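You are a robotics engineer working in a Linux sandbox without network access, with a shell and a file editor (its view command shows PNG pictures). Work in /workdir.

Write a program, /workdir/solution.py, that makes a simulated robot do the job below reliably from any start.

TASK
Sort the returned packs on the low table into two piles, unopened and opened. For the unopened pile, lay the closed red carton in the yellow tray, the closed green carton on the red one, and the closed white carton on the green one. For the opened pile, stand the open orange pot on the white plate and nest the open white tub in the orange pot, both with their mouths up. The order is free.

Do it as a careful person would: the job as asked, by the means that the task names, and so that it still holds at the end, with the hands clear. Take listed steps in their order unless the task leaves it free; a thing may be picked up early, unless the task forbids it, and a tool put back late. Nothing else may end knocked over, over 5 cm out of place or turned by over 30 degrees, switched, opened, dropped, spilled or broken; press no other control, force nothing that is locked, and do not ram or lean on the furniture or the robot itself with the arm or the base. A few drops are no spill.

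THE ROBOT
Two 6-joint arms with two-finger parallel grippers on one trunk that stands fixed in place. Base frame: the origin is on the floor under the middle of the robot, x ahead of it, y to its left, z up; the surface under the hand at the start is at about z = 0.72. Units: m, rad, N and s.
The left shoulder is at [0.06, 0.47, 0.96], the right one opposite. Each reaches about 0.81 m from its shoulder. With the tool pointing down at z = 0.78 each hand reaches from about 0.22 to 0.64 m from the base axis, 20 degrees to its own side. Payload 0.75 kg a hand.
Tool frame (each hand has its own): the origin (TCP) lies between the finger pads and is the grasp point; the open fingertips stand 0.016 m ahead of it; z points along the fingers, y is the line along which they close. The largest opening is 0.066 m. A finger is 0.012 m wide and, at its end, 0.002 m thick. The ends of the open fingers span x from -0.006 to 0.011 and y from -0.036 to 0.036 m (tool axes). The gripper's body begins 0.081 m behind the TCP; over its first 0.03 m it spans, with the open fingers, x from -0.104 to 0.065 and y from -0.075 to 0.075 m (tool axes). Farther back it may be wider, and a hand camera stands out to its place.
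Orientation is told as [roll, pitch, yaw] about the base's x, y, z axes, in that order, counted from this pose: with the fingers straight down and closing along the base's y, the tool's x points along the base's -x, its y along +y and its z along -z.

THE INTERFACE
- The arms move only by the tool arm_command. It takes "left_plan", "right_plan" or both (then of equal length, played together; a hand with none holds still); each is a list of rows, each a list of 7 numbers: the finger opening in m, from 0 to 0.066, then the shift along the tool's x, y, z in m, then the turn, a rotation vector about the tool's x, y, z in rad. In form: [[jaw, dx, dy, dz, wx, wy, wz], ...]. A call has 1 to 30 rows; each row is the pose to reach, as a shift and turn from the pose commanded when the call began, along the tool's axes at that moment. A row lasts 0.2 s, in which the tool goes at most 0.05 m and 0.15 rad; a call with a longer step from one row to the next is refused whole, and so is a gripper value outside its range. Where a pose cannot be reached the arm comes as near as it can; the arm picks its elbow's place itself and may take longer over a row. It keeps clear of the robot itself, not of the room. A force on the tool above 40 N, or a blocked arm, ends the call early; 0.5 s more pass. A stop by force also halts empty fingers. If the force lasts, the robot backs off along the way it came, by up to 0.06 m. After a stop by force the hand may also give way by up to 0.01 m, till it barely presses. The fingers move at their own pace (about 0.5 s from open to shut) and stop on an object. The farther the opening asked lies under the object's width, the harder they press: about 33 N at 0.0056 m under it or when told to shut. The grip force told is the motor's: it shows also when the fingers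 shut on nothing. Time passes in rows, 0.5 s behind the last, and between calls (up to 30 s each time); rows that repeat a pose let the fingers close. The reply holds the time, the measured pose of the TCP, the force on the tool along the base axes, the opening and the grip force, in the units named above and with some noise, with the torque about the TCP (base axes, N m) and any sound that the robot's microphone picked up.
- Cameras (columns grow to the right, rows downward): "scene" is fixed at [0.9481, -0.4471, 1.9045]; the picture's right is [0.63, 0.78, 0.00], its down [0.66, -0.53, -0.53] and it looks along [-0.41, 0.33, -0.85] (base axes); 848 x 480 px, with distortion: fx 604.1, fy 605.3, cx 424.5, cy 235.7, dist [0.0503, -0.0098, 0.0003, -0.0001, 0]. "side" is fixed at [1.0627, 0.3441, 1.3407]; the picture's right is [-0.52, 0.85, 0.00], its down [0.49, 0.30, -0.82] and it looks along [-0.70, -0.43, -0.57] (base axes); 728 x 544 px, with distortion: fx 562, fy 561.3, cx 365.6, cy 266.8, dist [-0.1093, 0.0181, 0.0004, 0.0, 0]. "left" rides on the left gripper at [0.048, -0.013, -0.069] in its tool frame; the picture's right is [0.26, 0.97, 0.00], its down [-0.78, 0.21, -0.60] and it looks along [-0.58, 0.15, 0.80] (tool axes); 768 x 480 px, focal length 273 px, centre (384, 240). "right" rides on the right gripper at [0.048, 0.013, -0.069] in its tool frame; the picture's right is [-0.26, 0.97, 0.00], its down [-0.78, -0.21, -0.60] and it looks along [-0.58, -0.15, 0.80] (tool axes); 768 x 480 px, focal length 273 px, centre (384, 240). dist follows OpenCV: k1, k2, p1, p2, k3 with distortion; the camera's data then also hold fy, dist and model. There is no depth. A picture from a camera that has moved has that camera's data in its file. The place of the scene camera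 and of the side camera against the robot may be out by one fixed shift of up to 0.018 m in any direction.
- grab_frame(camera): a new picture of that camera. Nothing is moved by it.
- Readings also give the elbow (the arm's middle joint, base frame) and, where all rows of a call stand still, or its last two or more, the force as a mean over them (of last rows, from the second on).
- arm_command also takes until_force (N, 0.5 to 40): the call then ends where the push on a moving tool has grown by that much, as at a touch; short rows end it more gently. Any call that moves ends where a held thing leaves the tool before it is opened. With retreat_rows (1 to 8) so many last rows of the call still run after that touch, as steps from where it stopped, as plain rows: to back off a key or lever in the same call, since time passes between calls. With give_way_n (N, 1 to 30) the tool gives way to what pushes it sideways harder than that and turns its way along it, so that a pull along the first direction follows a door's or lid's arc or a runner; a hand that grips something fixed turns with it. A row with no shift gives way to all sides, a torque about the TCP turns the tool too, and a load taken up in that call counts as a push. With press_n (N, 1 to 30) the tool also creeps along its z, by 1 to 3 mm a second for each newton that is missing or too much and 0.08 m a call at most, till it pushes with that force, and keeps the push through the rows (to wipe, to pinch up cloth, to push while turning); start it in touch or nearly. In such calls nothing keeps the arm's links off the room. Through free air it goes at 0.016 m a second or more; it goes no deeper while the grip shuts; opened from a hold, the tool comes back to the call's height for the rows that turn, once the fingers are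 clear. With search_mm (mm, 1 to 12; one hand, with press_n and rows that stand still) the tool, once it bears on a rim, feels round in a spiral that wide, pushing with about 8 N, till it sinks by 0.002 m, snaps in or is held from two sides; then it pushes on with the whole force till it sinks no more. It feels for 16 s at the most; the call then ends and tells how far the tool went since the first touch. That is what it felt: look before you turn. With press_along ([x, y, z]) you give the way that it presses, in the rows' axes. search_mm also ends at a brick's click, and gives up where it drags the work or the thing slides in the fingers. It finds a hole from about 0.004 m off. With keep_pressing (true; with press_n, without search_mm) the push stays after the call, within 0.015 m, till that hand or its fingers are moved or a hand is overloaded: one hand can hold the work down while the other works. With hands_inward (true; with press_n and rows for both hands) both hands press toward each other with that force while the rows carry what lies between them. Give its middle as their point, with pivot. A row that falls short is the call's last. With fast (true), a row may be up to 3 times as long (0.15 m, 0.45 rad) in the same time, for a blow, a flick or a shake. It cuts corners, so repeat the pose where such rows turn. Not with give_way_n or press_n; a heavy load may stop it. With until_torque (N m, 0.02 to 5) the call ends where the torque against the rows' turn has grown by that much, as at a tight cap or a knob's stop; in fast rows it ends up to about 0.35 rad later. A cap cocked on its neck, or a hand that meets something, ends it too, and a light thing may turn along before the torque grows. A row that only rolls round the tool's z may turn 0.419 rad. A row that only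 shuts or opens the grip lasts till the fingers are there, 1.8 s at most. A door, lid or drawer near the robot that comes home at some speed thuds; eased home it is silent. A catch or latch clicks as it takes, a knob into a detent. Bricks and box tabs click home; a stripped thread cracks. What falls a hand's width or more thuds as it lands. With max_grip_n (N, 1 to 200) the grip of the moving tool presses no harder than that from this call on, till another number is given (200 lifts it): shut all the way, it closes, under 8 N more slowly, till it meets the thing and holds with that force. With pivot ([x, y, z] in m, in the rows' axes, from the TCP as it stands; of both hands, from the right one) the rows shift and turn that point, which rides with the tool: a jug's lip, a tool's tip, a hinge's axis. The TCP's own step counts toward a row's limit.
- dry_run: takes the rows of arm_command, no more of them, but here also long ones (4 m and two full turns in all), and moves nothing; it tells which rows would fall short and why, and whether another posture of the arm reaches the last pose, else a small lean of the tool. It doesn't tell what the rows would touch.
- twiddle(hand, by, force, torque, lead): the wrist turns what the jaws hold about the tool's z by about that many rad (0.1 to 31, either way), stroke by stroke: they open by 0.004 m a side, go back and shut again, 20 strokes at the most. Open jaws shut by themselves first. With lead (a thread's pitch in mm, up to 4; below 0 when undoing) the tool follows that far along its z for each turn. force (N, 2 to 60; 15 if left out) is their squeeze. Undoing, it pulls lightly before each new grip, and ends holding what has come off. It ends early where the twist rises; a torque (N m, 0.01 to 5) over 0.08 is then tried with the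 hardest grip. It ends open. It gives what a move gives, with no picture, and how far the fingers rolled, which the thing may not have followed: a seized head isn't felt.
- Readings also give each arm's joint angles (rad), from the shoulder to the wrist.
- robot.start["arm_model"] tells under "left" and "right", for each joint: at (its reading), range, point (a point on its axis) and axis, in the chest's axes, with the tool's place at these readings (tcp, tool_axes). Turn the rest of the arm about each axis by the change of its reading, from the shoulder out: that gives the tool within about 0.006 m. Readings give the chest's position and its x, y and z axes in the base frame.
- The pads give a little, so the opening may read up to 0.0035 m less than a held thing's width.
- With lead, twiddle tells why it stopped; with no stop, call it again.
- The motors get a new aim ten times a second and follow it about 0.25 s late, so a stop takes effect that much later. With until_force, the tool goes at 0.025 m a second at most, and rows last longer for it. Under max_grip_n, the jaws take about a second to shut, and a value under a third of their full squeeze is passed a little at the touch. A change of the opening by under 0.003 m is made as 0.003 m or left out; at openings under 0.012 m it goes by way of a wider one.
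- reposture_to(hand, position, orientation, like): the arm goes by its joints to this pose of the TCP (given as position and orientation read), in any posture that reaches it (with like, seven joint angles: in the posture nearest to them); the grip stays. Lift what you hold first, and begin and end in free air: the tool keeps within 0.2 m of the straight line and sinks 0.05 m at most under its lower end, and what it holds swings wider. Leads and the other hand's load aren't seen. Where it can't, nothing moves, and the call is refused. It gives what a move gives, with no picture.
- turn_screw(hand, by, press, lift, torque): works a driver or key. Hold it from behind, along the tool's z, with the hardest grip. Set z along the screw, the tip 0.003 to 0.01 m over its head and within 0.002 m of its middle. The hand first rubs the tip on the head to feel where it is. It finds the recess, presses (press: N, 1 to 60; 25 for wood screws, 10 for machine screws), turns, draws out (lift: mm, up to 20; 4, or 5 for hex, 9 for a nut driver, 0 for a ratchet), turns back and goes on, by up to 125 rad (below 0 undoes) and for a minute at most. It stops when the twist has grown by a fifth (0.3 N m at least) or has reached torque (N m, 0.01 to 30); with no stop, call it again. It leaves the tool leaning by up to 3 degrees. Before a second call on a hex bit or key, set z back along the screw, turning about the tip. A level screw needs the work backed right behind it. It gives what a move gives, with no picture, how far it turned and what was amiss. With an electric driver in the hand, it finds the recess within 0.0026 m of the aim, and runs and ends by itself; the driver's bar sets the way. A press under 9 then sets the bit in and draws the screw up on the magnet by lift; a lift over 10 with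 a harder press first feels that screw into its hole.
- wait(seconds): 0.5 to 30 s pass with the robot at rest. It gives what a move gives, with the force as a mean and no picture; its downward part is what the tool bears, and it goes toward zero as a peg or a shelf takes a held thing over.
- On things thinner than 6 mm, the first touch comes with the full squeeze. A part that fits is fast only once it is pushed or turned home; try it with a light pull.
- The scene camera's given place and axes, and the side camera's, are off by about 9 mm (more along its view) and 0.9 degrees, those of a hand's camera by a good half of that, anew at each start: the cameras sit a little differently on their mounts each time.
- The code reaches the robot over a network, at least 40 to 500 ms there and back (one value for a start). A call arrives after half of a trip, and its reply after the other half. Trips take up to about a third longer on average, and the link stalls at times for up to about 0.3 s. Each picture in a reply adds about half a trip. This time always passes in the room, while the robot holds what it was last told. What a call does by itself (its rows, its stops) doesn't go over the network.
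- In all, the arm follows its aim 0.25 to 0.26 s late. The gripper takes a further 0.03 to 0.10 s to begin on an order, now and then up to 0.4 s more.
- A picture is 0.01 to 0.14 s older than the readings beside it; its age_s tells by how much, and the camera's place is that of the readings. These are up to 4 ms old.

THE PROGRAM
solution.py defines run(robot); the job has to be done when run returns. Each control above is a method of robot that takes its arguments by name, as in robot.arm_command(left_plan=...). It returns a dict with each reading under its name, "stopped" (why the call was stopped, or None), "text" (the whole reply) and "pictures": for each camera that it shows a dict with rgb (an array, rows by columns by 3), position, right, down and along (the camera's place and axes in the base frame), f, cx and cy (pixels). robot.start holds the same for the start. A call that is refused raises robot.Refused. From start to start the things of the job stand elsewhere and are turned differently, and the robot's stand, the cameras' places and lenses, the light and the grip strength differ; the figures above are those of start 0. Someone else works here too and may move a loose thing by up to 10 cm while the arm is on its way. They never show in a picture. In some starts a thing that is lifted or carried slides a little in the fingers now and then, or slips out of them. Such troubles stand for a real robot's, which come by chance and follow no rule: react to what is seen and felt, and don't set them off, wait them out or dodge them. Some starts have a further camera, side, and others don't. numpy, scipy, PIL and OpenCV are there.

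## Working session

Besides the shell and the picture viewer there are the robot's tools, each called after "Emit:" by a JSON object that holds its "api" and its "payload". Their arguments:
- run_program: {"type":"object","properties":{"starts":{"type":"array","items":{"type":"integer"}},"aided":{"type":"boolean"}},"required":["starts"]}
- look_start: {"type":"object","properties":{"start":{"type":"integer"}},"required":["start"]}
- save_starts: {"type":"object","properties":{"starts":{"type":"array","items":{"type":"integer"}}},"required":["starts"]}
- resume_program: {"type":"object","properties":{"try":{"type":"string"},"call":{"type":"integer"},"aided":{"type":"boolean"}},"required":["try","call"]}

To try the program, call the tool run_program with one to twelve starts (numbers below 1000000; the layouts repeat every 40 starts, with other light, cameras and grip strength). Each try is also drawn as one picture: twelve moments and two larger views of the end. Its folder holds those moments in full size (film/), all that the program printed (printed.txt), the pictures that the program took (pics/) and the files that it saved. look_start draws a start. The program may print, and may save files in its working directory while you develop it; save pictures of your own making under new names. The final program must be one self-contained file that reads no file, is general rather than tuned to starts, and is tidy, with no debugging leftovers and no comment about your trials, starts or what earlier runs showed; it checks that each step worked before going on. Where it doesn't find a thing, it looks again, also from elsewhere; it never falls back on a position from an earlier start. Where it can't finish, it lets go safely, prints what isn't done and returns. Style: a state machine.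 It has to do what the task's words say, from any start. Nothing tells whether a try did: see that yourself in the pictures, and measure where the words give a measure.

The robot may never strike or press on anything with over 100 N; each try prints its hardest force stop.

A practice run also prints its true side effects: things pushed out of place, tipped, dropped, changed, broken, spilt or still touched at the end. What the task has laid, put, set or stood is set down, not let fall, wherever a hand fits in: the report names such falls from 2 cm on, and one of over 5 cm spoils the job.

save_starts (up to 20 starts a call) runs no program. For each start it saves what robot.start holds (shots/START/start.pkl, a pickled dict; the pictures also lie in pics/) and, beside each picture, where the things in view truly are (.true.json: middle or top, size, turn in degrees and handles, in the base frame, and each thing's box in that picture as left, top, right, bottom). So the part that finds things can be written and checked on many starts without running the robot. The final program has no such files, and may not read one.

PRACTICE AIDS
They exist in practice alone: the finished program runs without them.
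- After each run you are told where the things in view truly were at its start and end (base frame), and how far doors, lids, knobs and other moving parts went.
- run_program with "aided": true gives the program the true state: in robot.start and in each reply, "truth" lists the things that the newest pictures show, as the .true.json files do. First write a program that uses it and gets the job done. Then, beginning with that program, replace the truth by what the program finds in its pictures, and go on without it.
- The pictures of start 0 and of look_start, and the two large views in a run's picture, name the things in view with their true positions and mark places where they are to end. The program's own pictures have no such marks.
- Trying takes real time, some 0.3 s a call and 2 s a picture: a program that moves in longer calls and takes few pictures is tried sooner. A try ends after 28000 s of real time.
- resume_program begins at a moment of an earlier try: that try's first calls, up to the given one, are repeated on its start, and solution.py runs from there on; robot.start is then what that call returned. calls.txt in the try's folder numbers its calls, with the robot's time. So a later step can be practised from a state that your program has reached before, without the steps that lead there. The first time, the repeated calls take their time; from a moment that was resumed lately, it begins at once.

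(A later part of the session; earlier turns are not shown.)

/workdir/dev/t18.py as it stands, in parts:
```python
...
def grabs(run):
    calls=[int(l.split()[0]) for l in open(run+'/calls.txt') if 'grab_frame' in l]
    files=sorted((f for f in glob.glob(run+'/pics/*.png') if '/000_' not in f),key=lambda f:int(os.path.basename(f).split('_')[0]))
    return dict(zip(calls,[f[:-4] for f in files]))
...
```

Emit:
{"api": "run_program", "payload": {"starts": [1036,1037,1038,1039,1040,1041,1042,1043,1044,1045,1046,1047], "aided": false}}

```text
start 1036: the program ran to its end; ended at 351 s after 294 calls; force stops 0; side effects: none; picture: runs/020_start1036/film.png
truly, at the start (base frame, m): staples box middle [0.338, 0.138, 0.735], turned -92.0 degrees; tees tray top [0.617, 0.193, 0.723], turned 96.0 degrees; panel pins box middle [0.408, 0.073, 0.74], turned -101.0 degrees; bandage box middle [0.433, 0.194, 0.75], turned -91.0 degrees; screw pot middle [0.415, -0.054, 0.75], turned -100.0 degrees; side plate top [0.639, -0.145, 0.726], turned -131.0 degrees; screw tub middle [0.337, -0.203, 0.755], turned -141.0 degrees; screw pot top [0.415, -0.054, 0.724], turned -100.0 degrees; screw gun middle [0.349, 0.4, 0.877], turned 95.0 degrees; screw gun direction switch middle [0.357, 0.38, 0.894], slid to 0.0 (shut 0.0, open 0.012); screw gun trigger middle [0.349, 0.4, 0.883], slid to -0.0 (shut 0.0, open 0.006); battery pack middle [0.35, 0.39, 0.749], turned 95.0 degrees; side plate middle [0.639, -0.145, 0.73], turned -131.0 degrees
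truly, at the end (base frame, m): staples box middle [0.595, 0.195, 0.739], turned -78.0 degrees; tees tray top [0.62, 0.193, 0.723], turned 96.0 degrees; panel pins box middle [0.596, 0.197, 0.774], turned -62.0 degrees; bandage box middle [0.597, 0.195, 0.824], turned 118.0 degrees; screw pot middle [0.639, -0.15, 0.756], turned -158.0 degrees; side plate top [0.639, -0.145, 0.726], turned -131.0 degrees; screw tub middle [0.638, -0.148, 0.765], turned 124.0 degrees; screw pot top [0.639, -0.15, 0.73], turned -158.0 degrees; screw gun direction switch middle [0.357, 0.38, 0.894], slid to 0.0 (shut 0.0, open 0.012); screw gun middle [0.349, 0.4, 0.877], turned 95.0 degrees; screw gun trigger middle [0.349, 0.4, 0.883], slid to -0.0 (shut 0.0, open 0.006); screw gun chuck middle [0.337, 0.537, 0.93], turned to 0.0 degrees (shut 0.0, open 360.0); battery pack middle [0.35, 0.39, 0.749], turned 95.0 degrees
truly, parts that move: screw gun direction switch slides from 0 (shut) to 12 (open) mm: 0 at the start, 0 to 0 on the way, 0 at the end; screw gun trigger slides from 0 (shut) to 6 (open) mm: -0 at the start, -0 to -0 on the way, -0 at the end; screw gun chuck turns from 0 (shut) to 360 (open) degrees: 0 at the start, 0 to 0 on the way, 0 at the end
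Both piles stand.

start 1037: the program ran to its end; ended at 692 s after 495 calls; force stops 0; side effects: bandage box broken; picture: runs/020_start1037/film.png
truly, at the start (base frame, m): staples box middle [0.386, 0.213, 0.735], turned -177.0 degrees; tees tray top [0.667, 0.192, 0.723], turned -178.0 degrees; panel pins box middle [0.478, 0.123, 0.74], turned -44.0 degrees; bandage box middle [0.538, 0.27, 0.75], turned 96.0 degrees; screw pot middle [0.408, -0.051, 0.75], turned 13.0 degrees; side plate top [0.642, -0.147, 0.726], turned 5.0 degrees; screw tub middle [0.333, -0.187, 0.755], turned 172.0 degrees; screw pot top [0.408, -0.051, 0.724], turned 13.0 degrees; screw gun middle [0.349, 0.4, 0.877], turned 95.0 degrees; screw gun direction switch middle [0.357, 0.38, 0.894], slid to 0.0 (shut 0.0, open 0.012); screw gun trigger middle [0.349, 0.4, 0.883], slid to -0.0 (shut 0.0, open 0.006); battery pack middle [0.35, 0.39, 0.749], turned 95.0 degrees; screw gun chuck middle [0.337, 0.537, 0.93], turned to 0.0 degrees (shut 0.0, open 360.0); side plate middle [0.642, -0.147, 0.73], turned 5.0 degrees; tees tray middle [0.667, 0.192, 0.742], turned -178.0 degrees
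truly, at the end (base frame, m): staples box middle [0.671, 0.189, 0.739], turned -179.0 degrees; tees tray top [0.668, 0.192, 0.723], turned -178.0 degrees; panel pins box middle [0.67, 0.189, 0.774], turned -14.0 degrees; bandage box middle [0.669, 0.188, 0.824], turned 136.0 degrees; screw pot middle [0.634, -0.146, 0.756], turned 44.0 degrees; side plate top [0.642, -0.147, 0.726], turned 5.0 degrees; screw tub middle [0.633, -0.145, 0.765], turned 76.0 degrees; screw pot top [0.634, -0.146, 0.73], turned 44.0 degrees; screw gun direction switch middle [0.357, 0.38, 0.894], slid to 0.0 (shut 0.0, open 0.012); screw gun middle [0.349, 0.4, 0.877], turned 95.0 degrees; screw gun trigger middle [0.349, 0.4, 0.883], slid to -0.0 (shut 0.0, open 0.006); screw gun chuck middle [0.337, 0.537, 0.93], turned to 0.0 degrees (shut 0.0, open 360.0); battery pack middle [0.35, 0.39, 0.749], turned 95.0 degrees
truly, parts that move: screw gun direction switch slides from 0 (shut) to 12 (open) mm: 0 at the start, 0 to 0 on the way, 0 at the end; screw gun trigger slides from 0 (shut) to 6 (open) mm: -0 at the start, -0 to -0 on the way, -0 at the end; screw gun chuck turns from 0 (shut) to 360 (open) degrees: 0 at the start, 0 to 0 on the way, 0 at the end
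CARRY: the left arm stopped: stopped in row 5 (left hand): the held thing left the tool; the commanded pose is now the measured one
LIFT: the white carton has slipped out
GRASP: the fingers missed the white carton
GRASP: the fingers missed the white carton
GRASP: the fingers missed the white carton
GRASP: the fingers missed the white carton
Both piles stand.

start 1038: the program ran to its end; ended at 558 s after 355 calls; force stops 0; side effects: none; picture: runs/020_start1038/film.png
truly, at the start (base frame, m): staples box middle [0.569, -0.353, 0.735], turned -142.0 degrees; tees tray top [0.316, -0.283, 0.723], turned 165.0 degrees; panel pins box middle [0.692, -0.214, 0.74], turned -147.0 degrees; bandage box middle [0.605, -0.245, 0.75], turned 95.0 degrees; screw pot middle [0.534, -0.123, 0.75], turned 169.0 degrees; side plate top [0.308, -0.031, 0.726], turned 175.0 degrees; screw tub middle [0.616, 0.096, 0.755], turned 155.0 degrees; screw pot top [0.534, -0.123, 0.724], turned 169.0 degrees; side plate middle [0.308, -0.031, 0.73], turned 175.0 degrees; screw gun direction switch middle [0.643, -0.481, 0.894], slid to 0.0 (shut 0.0, open 0.012); screw gun middle [0.651, -0.5, 0.877], turned -85.0 degrees; screw gun trigger middle [0.651, -0.5, 0.883], slid to -0.0 (shut 0.0, open 0.006); tees tray middle [0.316, -0.283, 0.742], turned 165.0 degrees; battery pack middle [0.65, -0.49, 0.749], turned -85.0 degrees; screw gun chuck middle [0.663, -0.637, 0.93], turned to 0.0 degrees (shut 0.0, open 360.0)
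truly, at the end (base frame, m): staples box middle [0.318, -0.281, 0.739], turned -15.0 degrees; tees tray top [0.316, -0.283, 0.723], turned 164.0 degrees; panel pins box middle [0.316, -0.28, 0.774], turned -14.0 degrees; bandage box middle [0.316, -0.279, 0.824], turned -15.0 degrees; screw pot middle [0.308, -0.028, 0.756], turned -131.0 degrees; screw tub middle [0.309, -0.026, 0.765], turned 170.0 degrees; screw gun direction switch middle [0.643, -0.481, 0.894], slid to 0.0 (shut 0.0, open 0.012); screw gun middle [0.651, -0.5, 0.877], turned -85.0 degrees; tees tray middle [0.316, -0.283, 0.742], turned 164.0 degrees; screw gun trigger middle [0.651, -0.5, 0.883], slid to -0.0 (shut 0.0, open 0.006)
truly, parts that move: screw gun direction switch slides from 0 (shut) to 12 (open) mm: 0 at the start, 0 to 0 on the way, 0 at the end; screw gun trigger slides from 0 (shut) to 6 (open) mm: -0 at the start, -0 to -0 on the way, -0 at the end; screw gun chuck turns from 0 (shut) to 360 (open) degrees: 0 at the start, 0 to 0 on the way, 0 at the end
Both piles stand.

start 1039: the program ran to its end; ended at 424 s after 310 calls; force stops 0; side effects: none; picture: runs/020_start1039/film.png
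truly, at the start (base frame, m): staples box middle [0.398, 0.182, 0.735], turned -106.0 degrees; tees tray top [0.668, 0.14, 0.723], turned -134.0 degrees; panel pins box middle [0.347, 0.072, 0.74], turned -21.0 degrees; bandage box middle [0.485, 0.204, 0.75], turned 104.0 degrees; screw pot middle [0.366, -0.048, 0.75], turned 76.0 degrees; side plate top [0.639, -0.139, 0.726], turned 138.0 degrees; screw tub middle [0.335, -0.213, 0.755], turned 3.0 degrees; screw pot top [0.366, -0.048, 0.724], turned 76.0 degrees; screw gun middle [0.349, 0.4, 0.877], turned 95.0 degrees; screw gun direction switch middle [0.357, 0.381, 0.894], slid to 0.0 (shut 0.0, open 0.012); screw gun trigger middle [0.349, 0.4, 0.883], slid to -0.0 (shut 0.0, open 0.006); battery pack middle [0.35, 0.39, 0.749], turned 95.0 degrees; screw gun chuck middle [0.337, 0.537, 0.93], turned to 0.0 degrees (shut 0.0, open 360.0); side plate middle [0.639, -0.139, 0.73], turned 138.0 degrees; tees tray middle [0.668, 0.14, 0.742], turned -134.0 degrees
truly, at the end (base frame, m): staples box middle [0.636, 0.152, 0.739], turned 138.0 degrees; tees tray top [0.671, 0.139, 0.723], turned -134.0 degrees; panel pins box middle [0.635, 0.152, 0.774], turned -27.0 degrees; bandage box middle [0.632, 0.151, 0.824], turned 168.0 degrees; screw pot middle [0.632, -0.136, 0.756], turned 17.0 degrees; screw tub middle [0.632, -0.137, 0.765], turned -135.0 degrees; screw gun direction switch middle [0.357, 0.381, 0.894], slid to 0.0 (shut 0.0, open 0.012); screw gun middle [0.349, 0.4, 0.877], turned 95.0 degrees; screw gun trigger middle [0.349, 0.4, 0.883], slid to -0.0 (shut 0.0, open 0.006); screw gun chuck middle [0.337, 0.537, 0.93], turned to 0.0 degrees (shut 0.0, open 360.0); battery pack middle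 [0.35, 0.39, 0.749], turned 95.0 degrees
truly, parts that move: screw gun direction switch slides from 0 (shut) to 12 (open) mm: 0 at the start, 0 to 0 on the way, 0 at the end; screw gun trigger slides from 0 (shut) to 6 (open) mm: -0 at the start, -0 to -0 on the way, -0 at the end; screw gun chuck turns from 0 (shut) to 360 (open) degrees: 0 at the start, 0 to 0 on the way, 0 at the end
Both piles stand.

start 1040: the program ran to its end; ended at 560 s after 337 calls; force stops 0; side effects: none; picture: runs/020_start1040/film.png
truly, at the start (base frame, m): staples box middle [0.325, 0.162, 0.735], turned -148.0 degrees; tees tray top [0.674, 0.131, 0.723], turned -173.0 degrees; panel pins box middle [0.443, -0.054, 0.74], turned 154.0 degrees; bandage box middle [0.499, 0.114, 0.75], turned -112.0 degrees; screw pot middle [0.316, -0.105, 0.75], turned 170.0 degrees; side plate top [0.666, -0.156, 0.726], turned 14.0 degrees; screw tub middle [0.46, -0.195, 0.755], turned -34.0 degrees; screw pot top [0.316, -0.105, 0.724], turned 170.0 degrees; screw gun middle [0.349, 0.3, 0.877], turned 95.0 degrees; screw gun direction switch middle [0.357, 0.28, 0.894], slid to 0.0 (shut 0.0, open 0.012); screw gun trigger middle [0.349, 0.3, 0.883], slid to -0.0 (shut 0.0, open 0.006); screw gun chuck middle [0.337, 0.437, 0.93], turned to 0.0 degrees (shut 0.0, open 360.0); side plate middle [0.666, -0.156, 0.73], turned 14.0 degrees; battery pack middle [0.35, 0.29, 0.749], turned 95.0 degrees
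truly, at the end (base frame, m): staples box middle [0.663, 0.165, 0.739], turned 152.0 degrees; tees tray top [0.673, 0.132, 0.723], turned -172.0 degrees; panel pins box middle [0.663, 0.167, 0.774], turned 151.0 degrees; bandage box middle [0.663, 0.17, 0.824], turned -26.0 degrees; screw pot middle [0.664, -0.146, 0.756], turned -127.0 degrees; side plate top [0.666, -0.156, 0.726], turned 14.0 degrees; screw tub middle [0.665, -0.147, 0.765], turned -119.0 degrees; screw pot top [0.664, -0.146, 0.73], turned -127.0 degrees; screw gun chuck middle [0.337, 0.437, 0.93], turned to 0.0 degrees (shut 0.0, open 360.0); screw gun direction switch middle [0.357, 0.28, 0.894], slid to 0.0 (shut 0.0, open 0.012); screw gun trigger middle [0.349, 0.3, 0.883], slid to -0.0 (shut 0.0, open 0.006); screw gun middle [0.349, 0.3, 0.877], turned 95.0 degrees; battery pack middle [0.35, 0.29, 0.749], turned 95.0 degrees
truly, parts that move: screw gun direction switch slides from 0 (shut) to 12 (open) mm: 0 at the start, 0 to 0 on the way, 0 at the end; screw gun trigger slides from 0 (shut) to 6 (open) mm: -0 at the start, -0 to -0 on the way, -0 at the end; screw gun chuck turns from 0 (shut) to 360 (open) degrees: 0 at the start, 0 to 0 on the way, 0 at the end
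APPROACH: the red carton isn't where it was
Both piles stand.

start 1041: the program ran to its end; ended at 469 s after 392 calls; force stops 0; side effects: none; picture: runs/020_start1041/film.png
truly, at the start (base frame, m): staples box middle [0.304, 0.165, 0.735], turned 122.0 degrees; tees tray top [0.633, 0.111, 0.723], turned -64.0 degrees; panel pins box middle [0.309, 0.016, 0.74], turned 79.0 degrees; bandage box middle [0.44, 0.158, 0.75], turned -14.0 degrees; screw pot middle [0.351, -0.107, 0.75], turned -98.0 degrees; side plate top [0.578, -0.128, 0.726], turned 80.0 degrees; screw tub middle [0.321, -0.247, 0.755], turned -41.0 degrees; screw pot top [0.351, -0.107, 0.724], turned -98.0 degrees; screw gun middle [0.299, 0.35, 0.877], turned 95.0 degrees; screw gun direction switch middle [0.307, 0.331, 0.894], slid to 0.0 (shut 0.0, open 0.012); screw gun trigger middle [0.299, 0.35, 0.883], slid to -0.0 (shut 0.0, open 0.006); battery pack middle [0.3, 0.34, 0.749], turned 95.0 degrees; screw gun chuck middle [0.287, 0.487, 0.93], turned to 0.0 degrees (shut 0.0, open 360.0); side plate middle [0.578, -0.128, 0.73], turned 80.0 degrees; tees tray middle [0.633, 0.111, 0.742], turned -64.0 degrees
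truly, at the end (base frame, m): staples box middle [0.602, 0.103, 0.739], turned -59.0 degrees; tees tray top [0.634, 0.11, 0.723], turned -64.0 degrees; panel pins box middle [0.599, 0.103, 0.774], turned 150.0 degrees; bandage box middle [0.598, 0.103, 0.824], turned -59.0 degrees; screw pot middle [0.57, -0.124, 0.756], turned -154.0 degrees; screw tub middle [0.572, -0.124, 0.765], turned -166.0 degrees; screw gun chuck middle [0.287, 0.487, 0.93], turned to 0.0 degrees (shut 0.0, open 360.0); screw gun direction switch middle [0.307, 0.331, 0.894], slid to 0.0 (shut 0.0, open 0.012); screw gun middle [0.299, 0.35, 0.877], turned 95.0 degrees; screw gun trigger middle [0.299, 0.35, 0.883], slid to -0.0 (shut 0.0, open 0.006); battery pack middle [0.3, 0.34, 0.749], turned 95.0 degrees
truly, parts that move: screw gun direction switch slides from 0 (shut) to 12 (open) mm: 0 at the start, 0 to 0 on the way, 0 at the end; screw gun trigger slides from 0 (shut) to 6 (open) mm: -0 at the start, -0 to -0 on the way, -0 at the end; screw gun chuck turns from 0 (shut) to 360 (open) degrees: 0 at the start, 0 to 0 on the way, 0 at the end
APPROACH: the red carton isn't where it was
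CARRY: the left arm stopped: stopped in row 4 (left hand): the held thing left the tool; the commanded pose is now the measured one
Both piles stand.

start 1042: the program ran to its end; ended at 489 s after 346 calls; force stops 0; side effects: none; picture: runs/020_start1042/film.png
truly, at the start (base frame, m): staples box middle [0.498, -0.189, 0.735], turned -13.0 degrees; tees tray top [0.35, -0.195, 0.723], turned -4.0 degrees; panel pins box middle [0.615, 0.058, 0.74], turned -46.0 degrees; bandage box middle [0.5, 0.006, 0.75], turned -72.0 degrees; screw pot middle [0.498, 0.121, 0.75], turned -177.0 degrees; side plate top [0.279, 0.18, 0.726], turned -168.0 degrees; screw tub middle [0.53, 0.24, 0.755], turned -11.0 degrees; screw pot top [0.498, 0.121, 0.724], turned -177.0 degrees; side plate middle [0.279, 0.18, 0.73], turned -168.0 degrees; tees tray middle [0.35, -0.195, 0.742], turned -4.0 degrees; screw gun direction switch middle [0.593, -0.331, 0.894], slid to 0.0 (shut 0.0, open 0.012); screw gun middle [0.601, -0.35, 0.877], turned -85.0 degrees
truly, at the end (base frame, m): staples box middle [0.349, -0.197, 0.739], turned 175.0 degrees; panel pins box middle [0.348, -0.196, 0.774], turned 175.0 degrees; bandage box middle [0.346, -0.194, 0.824], turned -79.0 degrees; screw pot middle [0.281, 0.183, 0.756], turned -117.0 degrees; side plate top [0.279, 0.18, 0.726], turned -168.0 degrees; screw tub middle [0.281, 0.181, 0.765], turned -45.0 degrees; screw gun direction switch middle [0.593, -0.331, 0.894], slid to 0.0 (shut 0.0, open 0.012); screw gun chuck middle [0.613, -0.487, 0.93], turned to 0.0 degrees (shut 0.0, open 360.0); screw gun middle [0.601, -0.35, 0.877], turned -85.0 degrees; screw gun trigger middle [0.601,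 -0.35, 0.883], slid to -0.0 (shut 0.0, open 0.006); tees tray middle [0.35, -0.195, 0.742], turned -4.0 degrees; side plate middle [0.279, 0.18, 0.73], turned -168.0 degrees
truly, parts that move: screw gun direction switch slides from 0 (shut) to 12 (open) mm: 0 at the start, 0 to 0 on the way, 0 at the end; screw gun chuck turns from 0 (shut) to 360 (open) degrees: 0 at the start, 0 to 0 on the way, 0 at the end; screw gun trigger slides from 0 (shut) to 6 (open) mm: -0 at the start, -0 to -0 on the way, -0 at the end
Both piles stand.

start 1043: the program ran to its end; ended at 407 s after 332 calls; force stops 1, the hardest at 40 N; side effects: none; picture: runs/020_start1043/film.png
truly, at the start (base frame, m): staples box middle [0.299, 0.164, 0.735], turned -108.0 degrees; tees tray top [0.674, 0.111, 0.723], turned -163.0 degrees; panel pins box middle [0.337, 0.025, 0.74], turned 83.0 degrees; bandage box middle [0.508, 0.203, 0.75], turned 106.0 degrees; screw pot middle [0.418, -0.107, 0.75], turned 24.0 degrees; side plate top [0.676, -0.198, 0.726], turned -113.0 degrees; screw tub middle [0.353, -0.247, 0.755], turned -45.0 degrees; screw pot top [0.418, -0.107, 0.724], turned 24.0 degrees; screw gun middle [0.349, 0.35, 0.877], turned 95.0 degrees; screw gun direction switch middle [0.357, 0.331, 0.894], slid to 0.0 (shut 0.0, open 0.012); screw gun trigger middle [0.349, 0.35, 0.883], slid to -0.0 (shut 0.0, open 0.006); battery pack middle [0.35, 0.34, 0.749], turned 95.0 degrees; screw gun chuck middle [0.337, 0.487, 0.93], turned to 0.0 degrees (shut 0.0, open 360.0)
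truly, at the end (base frame, m): staples box middle [0.666, 0.144, 0.739], turned 134.0 degrees; tees tray top [0.675, 0.111, 0.723], turned -162.0 degrees; panel pins box middle [0.663, 0.145, 0.774], turned 149.0 degrees; bandage box middle [0.661, 0.145, 0.824], turned 151.0 degrees; screw pot middle [0.682, -0.19, 0.756], turned -50.0 degrees; side plate top [0.676, -0.198, 0.726], turned -113.0 degrees; screw tub middle [0.683, -0.19, 0.765], turned -150.0 degrees; screw pot top [0.682, -0.19, 0.73], turned -50.0 degrees; screw gun chuck middle [0.337, 0.487, 0.93], turned to 0.0 degrees (shut 0.0, open 360.0); screw gun direction switch middle [0.357, 0.331, 0.894], slid to 0.0 (shut 0.0, open 0.012); screw gun middle [0.349, 0.35, 0.877], turned 95.0 degrees; screw gun trigger middle [0.349, 0.35, 0.883], slid to -0.0 (shut 0.0, open 0.006); battery pack middle [0.35, 0.34, 0.749], turned 95.0 degrees
truly, parts that move: screw gun direction switch slides from 0 (shut) to 12 (open) mm: 0 at the start, 0 to 0 on the way, 0 at the end; screw gun trigger slides from 0 (shut) to 6 (open) mm: -0 at the start, -0 to -0 on the way, -0 at the end; screw gun chuck turns from 0 (shut) to 360 (open) degrees: 0 at the start, 0 to 0 on the way, 0 at the end
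APPROACH: the white carton isn't where it was
Both piles stand.

start 1044: the program ran to its end; ended at 577 s after 448 calls; force stops 0; side effects: none; picture: runs/020_start1044/film.png
truly, at the start (base frame, m): staples box middle [0.327, 0.17, 0.735], turned 45.0 degrees; tees tray top [0.671, 0.104, 0.723], turned 12.0 degrees; panel pins box middle [0.364, 0.001, 0.74], turned -35.0 degrees; bandage box middle [0.418, 0.165, 0.75], turned -85.0 degrees; screw pot middle [0.445, -0.154, 0.75], turned -1.0 degrees; side plate top [0.66, -0.164, 0.726], turned 101.0 degrees; screw tub middle [0.319, -0.105, 0.755], turned -173.0 degrees; screw pot top [0.445, -0.154, 0.724], turned -1.0 degrees; screw gun middle [0.349, 0.35, 0.877], turned 95.0 degrees; screw gun direction switch middle [0.357, 0.33, 0.894], slid to 0.0 (shut 0.0, open 0.012); screw gun trigger middle [0.349, 0.35, 0.883], slid to -0.0 (shut 0.0, open 0.006); battery pack middle [0.35, 0.34, 0.749], turned 95.0 degrees; screw gun chuck middle [0.337, 0.487, 0.93], turned to 0.0 degrees (shut 0.0, open 360.0); tees tray middle [0.671, 0.104, 0.742], turned 12.0 degrees; side plate middle [0.66, -0.164, 0.73], turned 101.0 degrees
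truly, at the end (base frame, m): staples box middle [0.673, 0.132, 0.739], turned -44.0 degrees; tees tray top [0.671, 0.104, 0.723], turned 12.0 degrees; panel pins box middle [0.674, 0.133, 0.774], turned -44.0 degrees; bandage box middle [0.675, 0.132, 0.824], turned 150.0 degrees; screw pot middle [0.66, -0.164, 0.756], turned -78.0 degrees; screw tub middle [0.661, -0.163, 0.765], turned 78.0 degrees; screw gun chuck middle [0.337, 0.487, 0.93], turned to 0.0 degrees (shut 0.0, open 360.0); screw gun direction switch middle [0.357, 0.33, 0.894], slid to 0.0 (shut 0.0, open 0.012); screw gun middle [0.349, 0.35, 0.877], turned 95.0 degrees; screw gun trigger middle [0.349, 0.35, 0.883], slid to -0.0 (shut 0.0, open 0.006); battery pack middle [0.35, 0.34, 0.749], turned 95.0 degrees
truly, parts that move: screw gun direction switch slides from 0 (shut) to 12 (open) mm: 0 at the start, 0 to 0 on the way, 0 at the end; screw gun trigger slides from 0 (shut) to 6 (open) mm: -0 at the start, -0 to -0 on the way, -0 at the end; screw gun chuck turns from 0 (shut) to 360 (open) degrees: 0 at the start, 0 to 0 on the way, 0 at the end
APPROACH: the red carton isn't where it was
Both piles stand.

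start 1045: the program ran to its end; ended at 688 s after 500 calls; force stops 1, the hardest at 40 N; side effects: none; picture: runs/020_start1045/film.png
truly, at the start (base frame, m): staples box middle [0.339, 0.143, 0.735], turned -48.0 degrees; tees tray top [0.603, 0.02, 0.723], turned 4.0 degrees; panel pins box middle [0.311, -0.01, 0.74], turned -37.0 degrees; bandage box middle [0.456, 0.005, 0.75], turned -58.0 degrees; screw pot middle [0.312, -0.132, 0.75], turned 86.0 degrees; side plate top [0.644, -0.255, 0.726], turned -10.0 degrees; screw tub middle [0.437, -0.21, 0.755], turned 59.0 degrees; screw pot top [0.312, -0.132, 0.724], turned 86.0 degrees; screw gun middle [0.349, 0.3, 0.877], turned 95.0 degrees; screw gun direction switch middle [0.357, 0.28, 0.894], slid to 0.0 (shut 0.0, open 0.012); screw gun trigger middle [0.349, 0.3, 0.883], slid to -0.0 (shut 0.0, open 0.006); battery pack middle [0.35, 0.29, 0.749], turned 95.0 degrees; screw gun chuck middle [0.337, 0.437, 0.93], turned to 0.0 degrees (shut 0.0, open 360.0); side plate middle [0.644, -0.255, 0.73], turned -10.0 degrees; tees tray middle [0.603, 0.02, 0.742], turned 4.0 degrees
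truly, at the end (base frame, m): staples box middle [0.601, -0.014, 0.739], turned -133.0 degrees; tees tray top [0.601, 0.019, 0.723], turned 4.0 degrees; panel pins box middle [0.598, -0.014, 0.774], turned -133.0 degrees; bandage box middle [0.599, -0.013, 0.824], turned -133.0 degrees; screw pot middle [0.646, -0.259, 0.756], turned -19.0 degrees; side plate top [0.644, -0.255, 0.726], turned -10.0 degrees; screw tub middle [0.646, -0.258, 0.765], turned -9.0 degrees; screw gun chuck middle [0.337, 0.437, 0.93], turned to 0.0 degrees (shut 0.0, open 360.0); screw gun direction switch middle [0.357, 0.28, 0.894], slid to 0.0 (shut 0.0, open 0.012); screw gun middle [0.349, 0.3, 0.877], turned 95.0 degrees; screw gun trigger middle [0.349, 0.3, 0.883], slid to -0.0 (shut 0.0, open 0.006); battery pack middle [0.35, 0.29, 0.749], turned 95.0 degrees
truly, parts that move: screw gun direction switch slides from 0 (shut) to 12 (open) mm: 0 at the start, 0 to 0 on the way, 0 at the end; screw gun trigger slides from 0 (shut) to 6 (open) mm: -0 at the start, -0 to -0 on the way, -0 at the end; screw gun chuck turns from 0 (shut) to 360 (open) degrees: 0 at the start, 0 to 0 on the way, 0 at the end
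APPROACH: the orange pot isn't where it was
Both piles stand.

start 1046: the program ran to its end; ended at 543 s after 349 calls; force stops 0; side effects: none; picture: runs/020_start1046/film.png
truly, at the start (base frame, m): staples box middle [0.346, 0.102, 0.735], turned -27.0 degrees; tees tray top [0.563, 0.064, 0.723], turned 175.0 degrees; panel pins box middle [0.341, -0.003, 0.74], turned 147.0 degrees; bandage box middle [0.435, 0.035, 0.75], turned -88.0 degrees; screw pot middle [0.362, -0.134, 0.75], turned 85.0 degrees; side plate top [0.561, -0.216, 0.726], turned -3.0 degrees; screw tub middle [0.298, -0.272, 0.755], turned 153.0 degrees; screw pot top [0.362, -0.134, 0.724], turned 85.0 degrees; screw gun middle [0.299, 0.3, 0.877], turned 95.0 degrees; screw gun direction switch middle [0.307, 0.281, 0.894], slid to 0.0 (shut 0.0, open 0.012); screw gun trigger middle [0.299, 0.3, 0.883], slid to -0.0 (shut 0.0, open 0.006); battery pack middle [0.3, 0.29, 0.749], turned 95.0 degrees; tees tray middle [0.563, 0.064, 0.742], turned 175.0 degrees; screw gun chuck middle [0.287, 0.437, 0.93], turned to 0.0 degrees (shut 0.0, open 360.0); side plate middle [0.561, -0.216, 0.73], turned -3.0 degrees
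truly, at the end (base frame, m): staples box middle [0.568, 0.097, 0.739], turned -179.0 degrees; tees tray top [0.564, 0.063, 0.723], turned 175.0 degrees; panel pins box middle [0.569, 0.096, 0.774], turned 166.0 degrees; bandage box middle [0.568, 0.093, 0.824], turned -14.0 degrees; screw pot middle [0.564, -0.211, 0.756], turned 43.0 degrees; screw tub middle [0.564, -0.21, 0.765], turned 78.0 degrees; screw gun chuck middle [0.287, 0.437, 0.93], turned to 0.0 degrees (shut 0.0, open 360.0); screw gun direction switch middle [0.307, 0.281, 0.894], slid to 0.0 (shut 0.0, open 0.012); screw gun middle [0.299, 0.3, 0.877], turned 95.0 degrees; screw gun trigger middle [0.299, 0.3, 0.883], slid to -0.0 (shut 0.0, open 0.006); battery pack middle [0.3, 0.29, 0.749], turned 95.0 degrees
truly, parts that move: screw gun direction switch slides from 0 (shut) to 12 (open) mm: 0 at the start, 0 to 0 on the way, 0 at the end; screw gun trigger slides from 0 (shut) to 6 (open) mm: -0 at the start, -0 to -0 on the way, -0 at the end; screw gun chuck turns from 0 (shut) to 360 (open) degrees: 0 at the start, 0 to 0 on the way, 0 at the end
APPROACH: the white carton isn't where it was
CARRY: the left arm stopped: stopped in row 5 (left hand): the held thing left the tool; the commanded pose is now the measured one
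Both piles stand.

start 1047: the program ran to its end; ended at 462 s after 352 calls; force stops 0; side effects: none; picture: runs/020_start1047/film.png
truly, at the start (base frame, m): staples box middle [0.376, 0.165, 0.735], turned -104.0 degrees; tees tray top [0.68, 0.122, 0.723], turned -121.0 degrees; panel pins box middle [0.431, 0.046, 0.74], turned -102.0 degrees; bandage box middle [0.496, 0.236, 0.75], turned -62.0 degrees; screw pot middle [0.328, -0.018, 0.75], turned 4.0 degrees; side plate top [0.618, -0.129, 0.726], turned 80.0 degrees; screw tub middle [0.411, -0.198, 0.755], turned 57.0 degrees; screw pot top [0.328, -0.018, 0.724], turned 4.0 degrees; screw gun middle [0.349, 0.4, 0.877], turned 95.0 degrees; screw gun direction switch middle [0.357, 0.381, 0.894], slid to 0.0 (shut 0.0, open 0.012); screw gun trigger middle [0.349, 0.4, 0.883], slid to -0.0 (shut 0.0, open 0.006); battery pack middle [0.35, 0.39, 0.749], turned 95.0 degrees; screw gun chuck middle [0.337, 0.537, 0.93], turned to 0.0 degrees (shut 0.0, open 360.0); side plate middle [0.618, -0.129, 0.73], turned 80.0 degrees; tees tray middle [0.68, 0.122, 0.742], turned -121.0 degrees
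truly, at the end (base frame, m): staples box middle [0.652, 0.14, 0.739], turned 160.0 degrees; tees tray top [0.681, 0.122, 0.723], turned -121.0 degrees; panel pins box middle [0.648, 0.142, 0.774], turned -35.0 degrees; bandage box middle [0.644, 0.144, 0.824], turned -34.0 degrees; screw pot middle [0.612, -0.121, 0.756], turned -71.0 degrees; side plate top [0.618, -0.129, 0.726], turned 80.0 degrees; screw tub middle [0.613, -0.122, 0.765], turned -50.0 degrees; screw pot top [0.612, -0.121, 0.73], turned -71.0 degrees; screw gun direction switch middle [0.357, 0.381, 0.894], slid to 0.0 (shut 0.0, open 0.012); screw gun middle [0.349, 0.4, 0.877], turned 95.0 degrees; screw gun trigger middle [0.349, 0.4, 0.883], slid to -0.0 (shut 0.0, open 0.006); screw gun chuck middle [0.337, 0.537, 0.93], turned to 0.0 degrees (shut 0.0, open 360.0); battery pack middle [0.35, 0.39, 0.749], turned 95.0 degrees
truly, parts that move: screw gun direction switch slides from 0 (shut) to 12 (open) mm: 0 at the start, 0 to 0 on the way, 0 at the end; screw gun trigger slides from 0 (shut) to 6 (open) mm: -0 at the start, -0 to -0 on the way, -0 at the end; screw gun chuck turns from 0 (shut) to 360 (open) degrees: 0 at the start, 0 to 0 on the way, 0 at the end
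Both piles stand.
```

```bash
cd /workdir/runs/020_start1037 && md5sum /workdir/solution.py; cd /workdir/dev && python - <<'E'
from t18 import grabs
import os
g=grabs('../runs/020_start1037')
print(' '.join(f"{c}:{os.path.basename(f)}" for c,f in g.items() if c>255 and (f.endswith('left') or f.endswith('right'))))
E
```

```text
4a2fcc5203e7d7bcffe5c47b292f7011  /workdir/solution.py
263:295_left 266:298_left 267:299_left 271:303_left 272:304_left 274:306_left 275:307_left 296:329_left 300:333_left 301:334_right 305:338_left 307:340_left 310:343_left 319:353_left 329:363_left 330:364_right 334:369_left 336:371_left 338:373_left 347:382_left 356:392_left 357:393_right 360:396_left 362:398_left 364:400_left 375:411_left 385:421_left 386:422_right 389:425_left 391:427_left 393:429_left 403:439_left 412:449_left 413:450_right 417:454_left 419:456_left 421:458_left 430:467_left 439:477_left 440:478_right 444:483_left 446:485_left 448:487_left 457:496_left 460:499_left 461:500_left 465:504_left 466:505_left 468:507_left 469:508_left 472:511_left 473:512_left 489:528_left 494:533_left 495:534_right
```

View /workdir/runs/020_start1037/film.png

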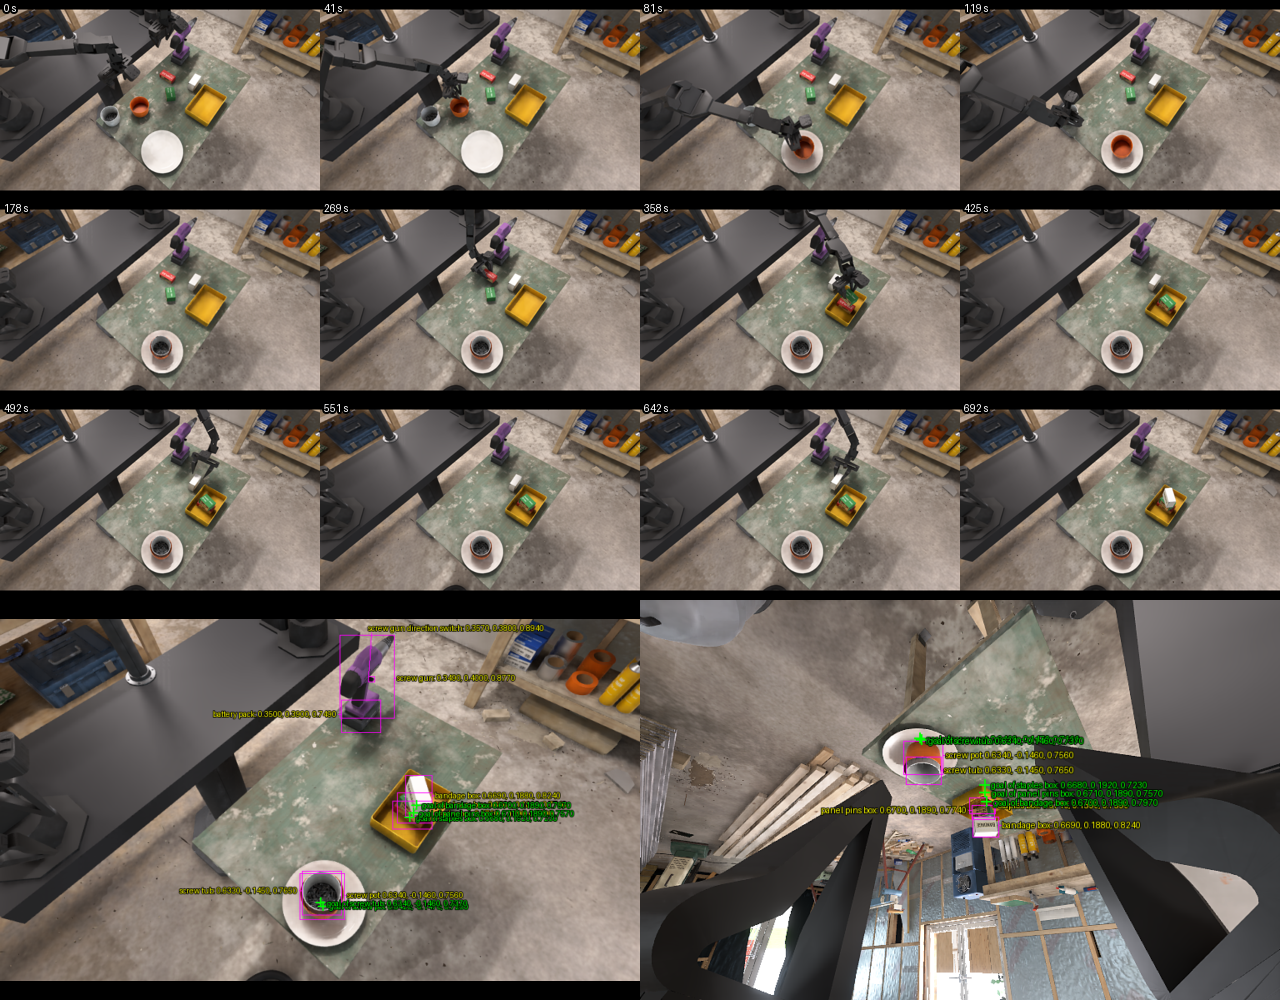

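```bash
cd /workdir; md5sum solution.py dev/sol_019.py; ls dev/parts; cat runs/020_start1037/printed.txt; sed -n 300,360p runs/020_start1037/calls.txt | cut -c1-200
```

```text
4a2fcc5203e7d7bcffe5c47b292f7011  solution.py
4a2fcc5203e7d7bcffe5c47b292f7011  dev/sol_019.py
0_head.py
1_shapes.py
2_view.py
3_search.py
4_kin.py
5_arm.py
6_map.py
7_plan.py
8_job.py
9_debug.py
CARRY: the left arm stopped: stopped in row 5 (left hand): the held thing left the tool; the commanded pose is now the measured one
LIFT: the white carton has slipped out
GRASP: the fingers missed the white carton
GRASP: the fingers missed the white carton
GRASP: the fingers missed the white carton
GRASP: the fingers missed the white carton
Both piles stand.
300 387.9 s grab_frame
301 388.4 s grab_frame
302 393.4 s arm_command
303 396.3 s arm_command
304 397.3 s arm_command
305 397.4 s grab_frame
306 399.4 s arm_command
307 399.5 s grab_frame
308 401.5 s arm_command
309 402.5 s arm_command
310 402.6 s grab_frame
311 404.3 s arm_command
312 405.5 s arm_command
313 406.5 s arm_command
314 407.7 s arm_command
315 408.7 s arm_command
316 410.1 s arm_command
317 411.3 s arm_command
318 412.3 s arm_command
319 412.4 s grab_frame
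320 414.2 s arm_command
321 415.4 s arm_command
322 416.8 s arm_command
323 419.2 s arm_command
324 420.5 s arm_command
325 423.3 s arm_command
326 424.5 s arm_command
327 424.6 s grab_frame
328 425.2 s grab_frame
329 425.8 s grab_frame
330 426.3 s grab_frame
331 447.1 s arm_command
332 450.1 s arm_command
333 451.1 s arm_command
334 451.2 s grab_frame
335 453.0 s arm_command
336 453.1 s grab_frame
337 455.1 s arm_command
338 455.2 s grab_frame
339 456.7 s arm_command
340 457.9 s arm_command
341 459.1 s arm_command
342 460.1 s arm_command
343 461.2 s arm_command
344 462.2 s arm_command
345 463.4 s arm_command
346 464.6 s arm_command
347 464.9 s grab_frame
348 466.6 s arm_command
349 468.0 s arm_command
350 470.2 s arm_command
351 471.7 s arm_command
352 474.5 s arm_command
353 475.7 s arm_command
354 475.8 s grab_frame
355 476.2 s grab_frame
356 476.7 s grab_frame
357 477.1 s grab_frame
358 484.8 s arm_command
359 487.9 s arm_command
360 488.0 s grab_frame
```

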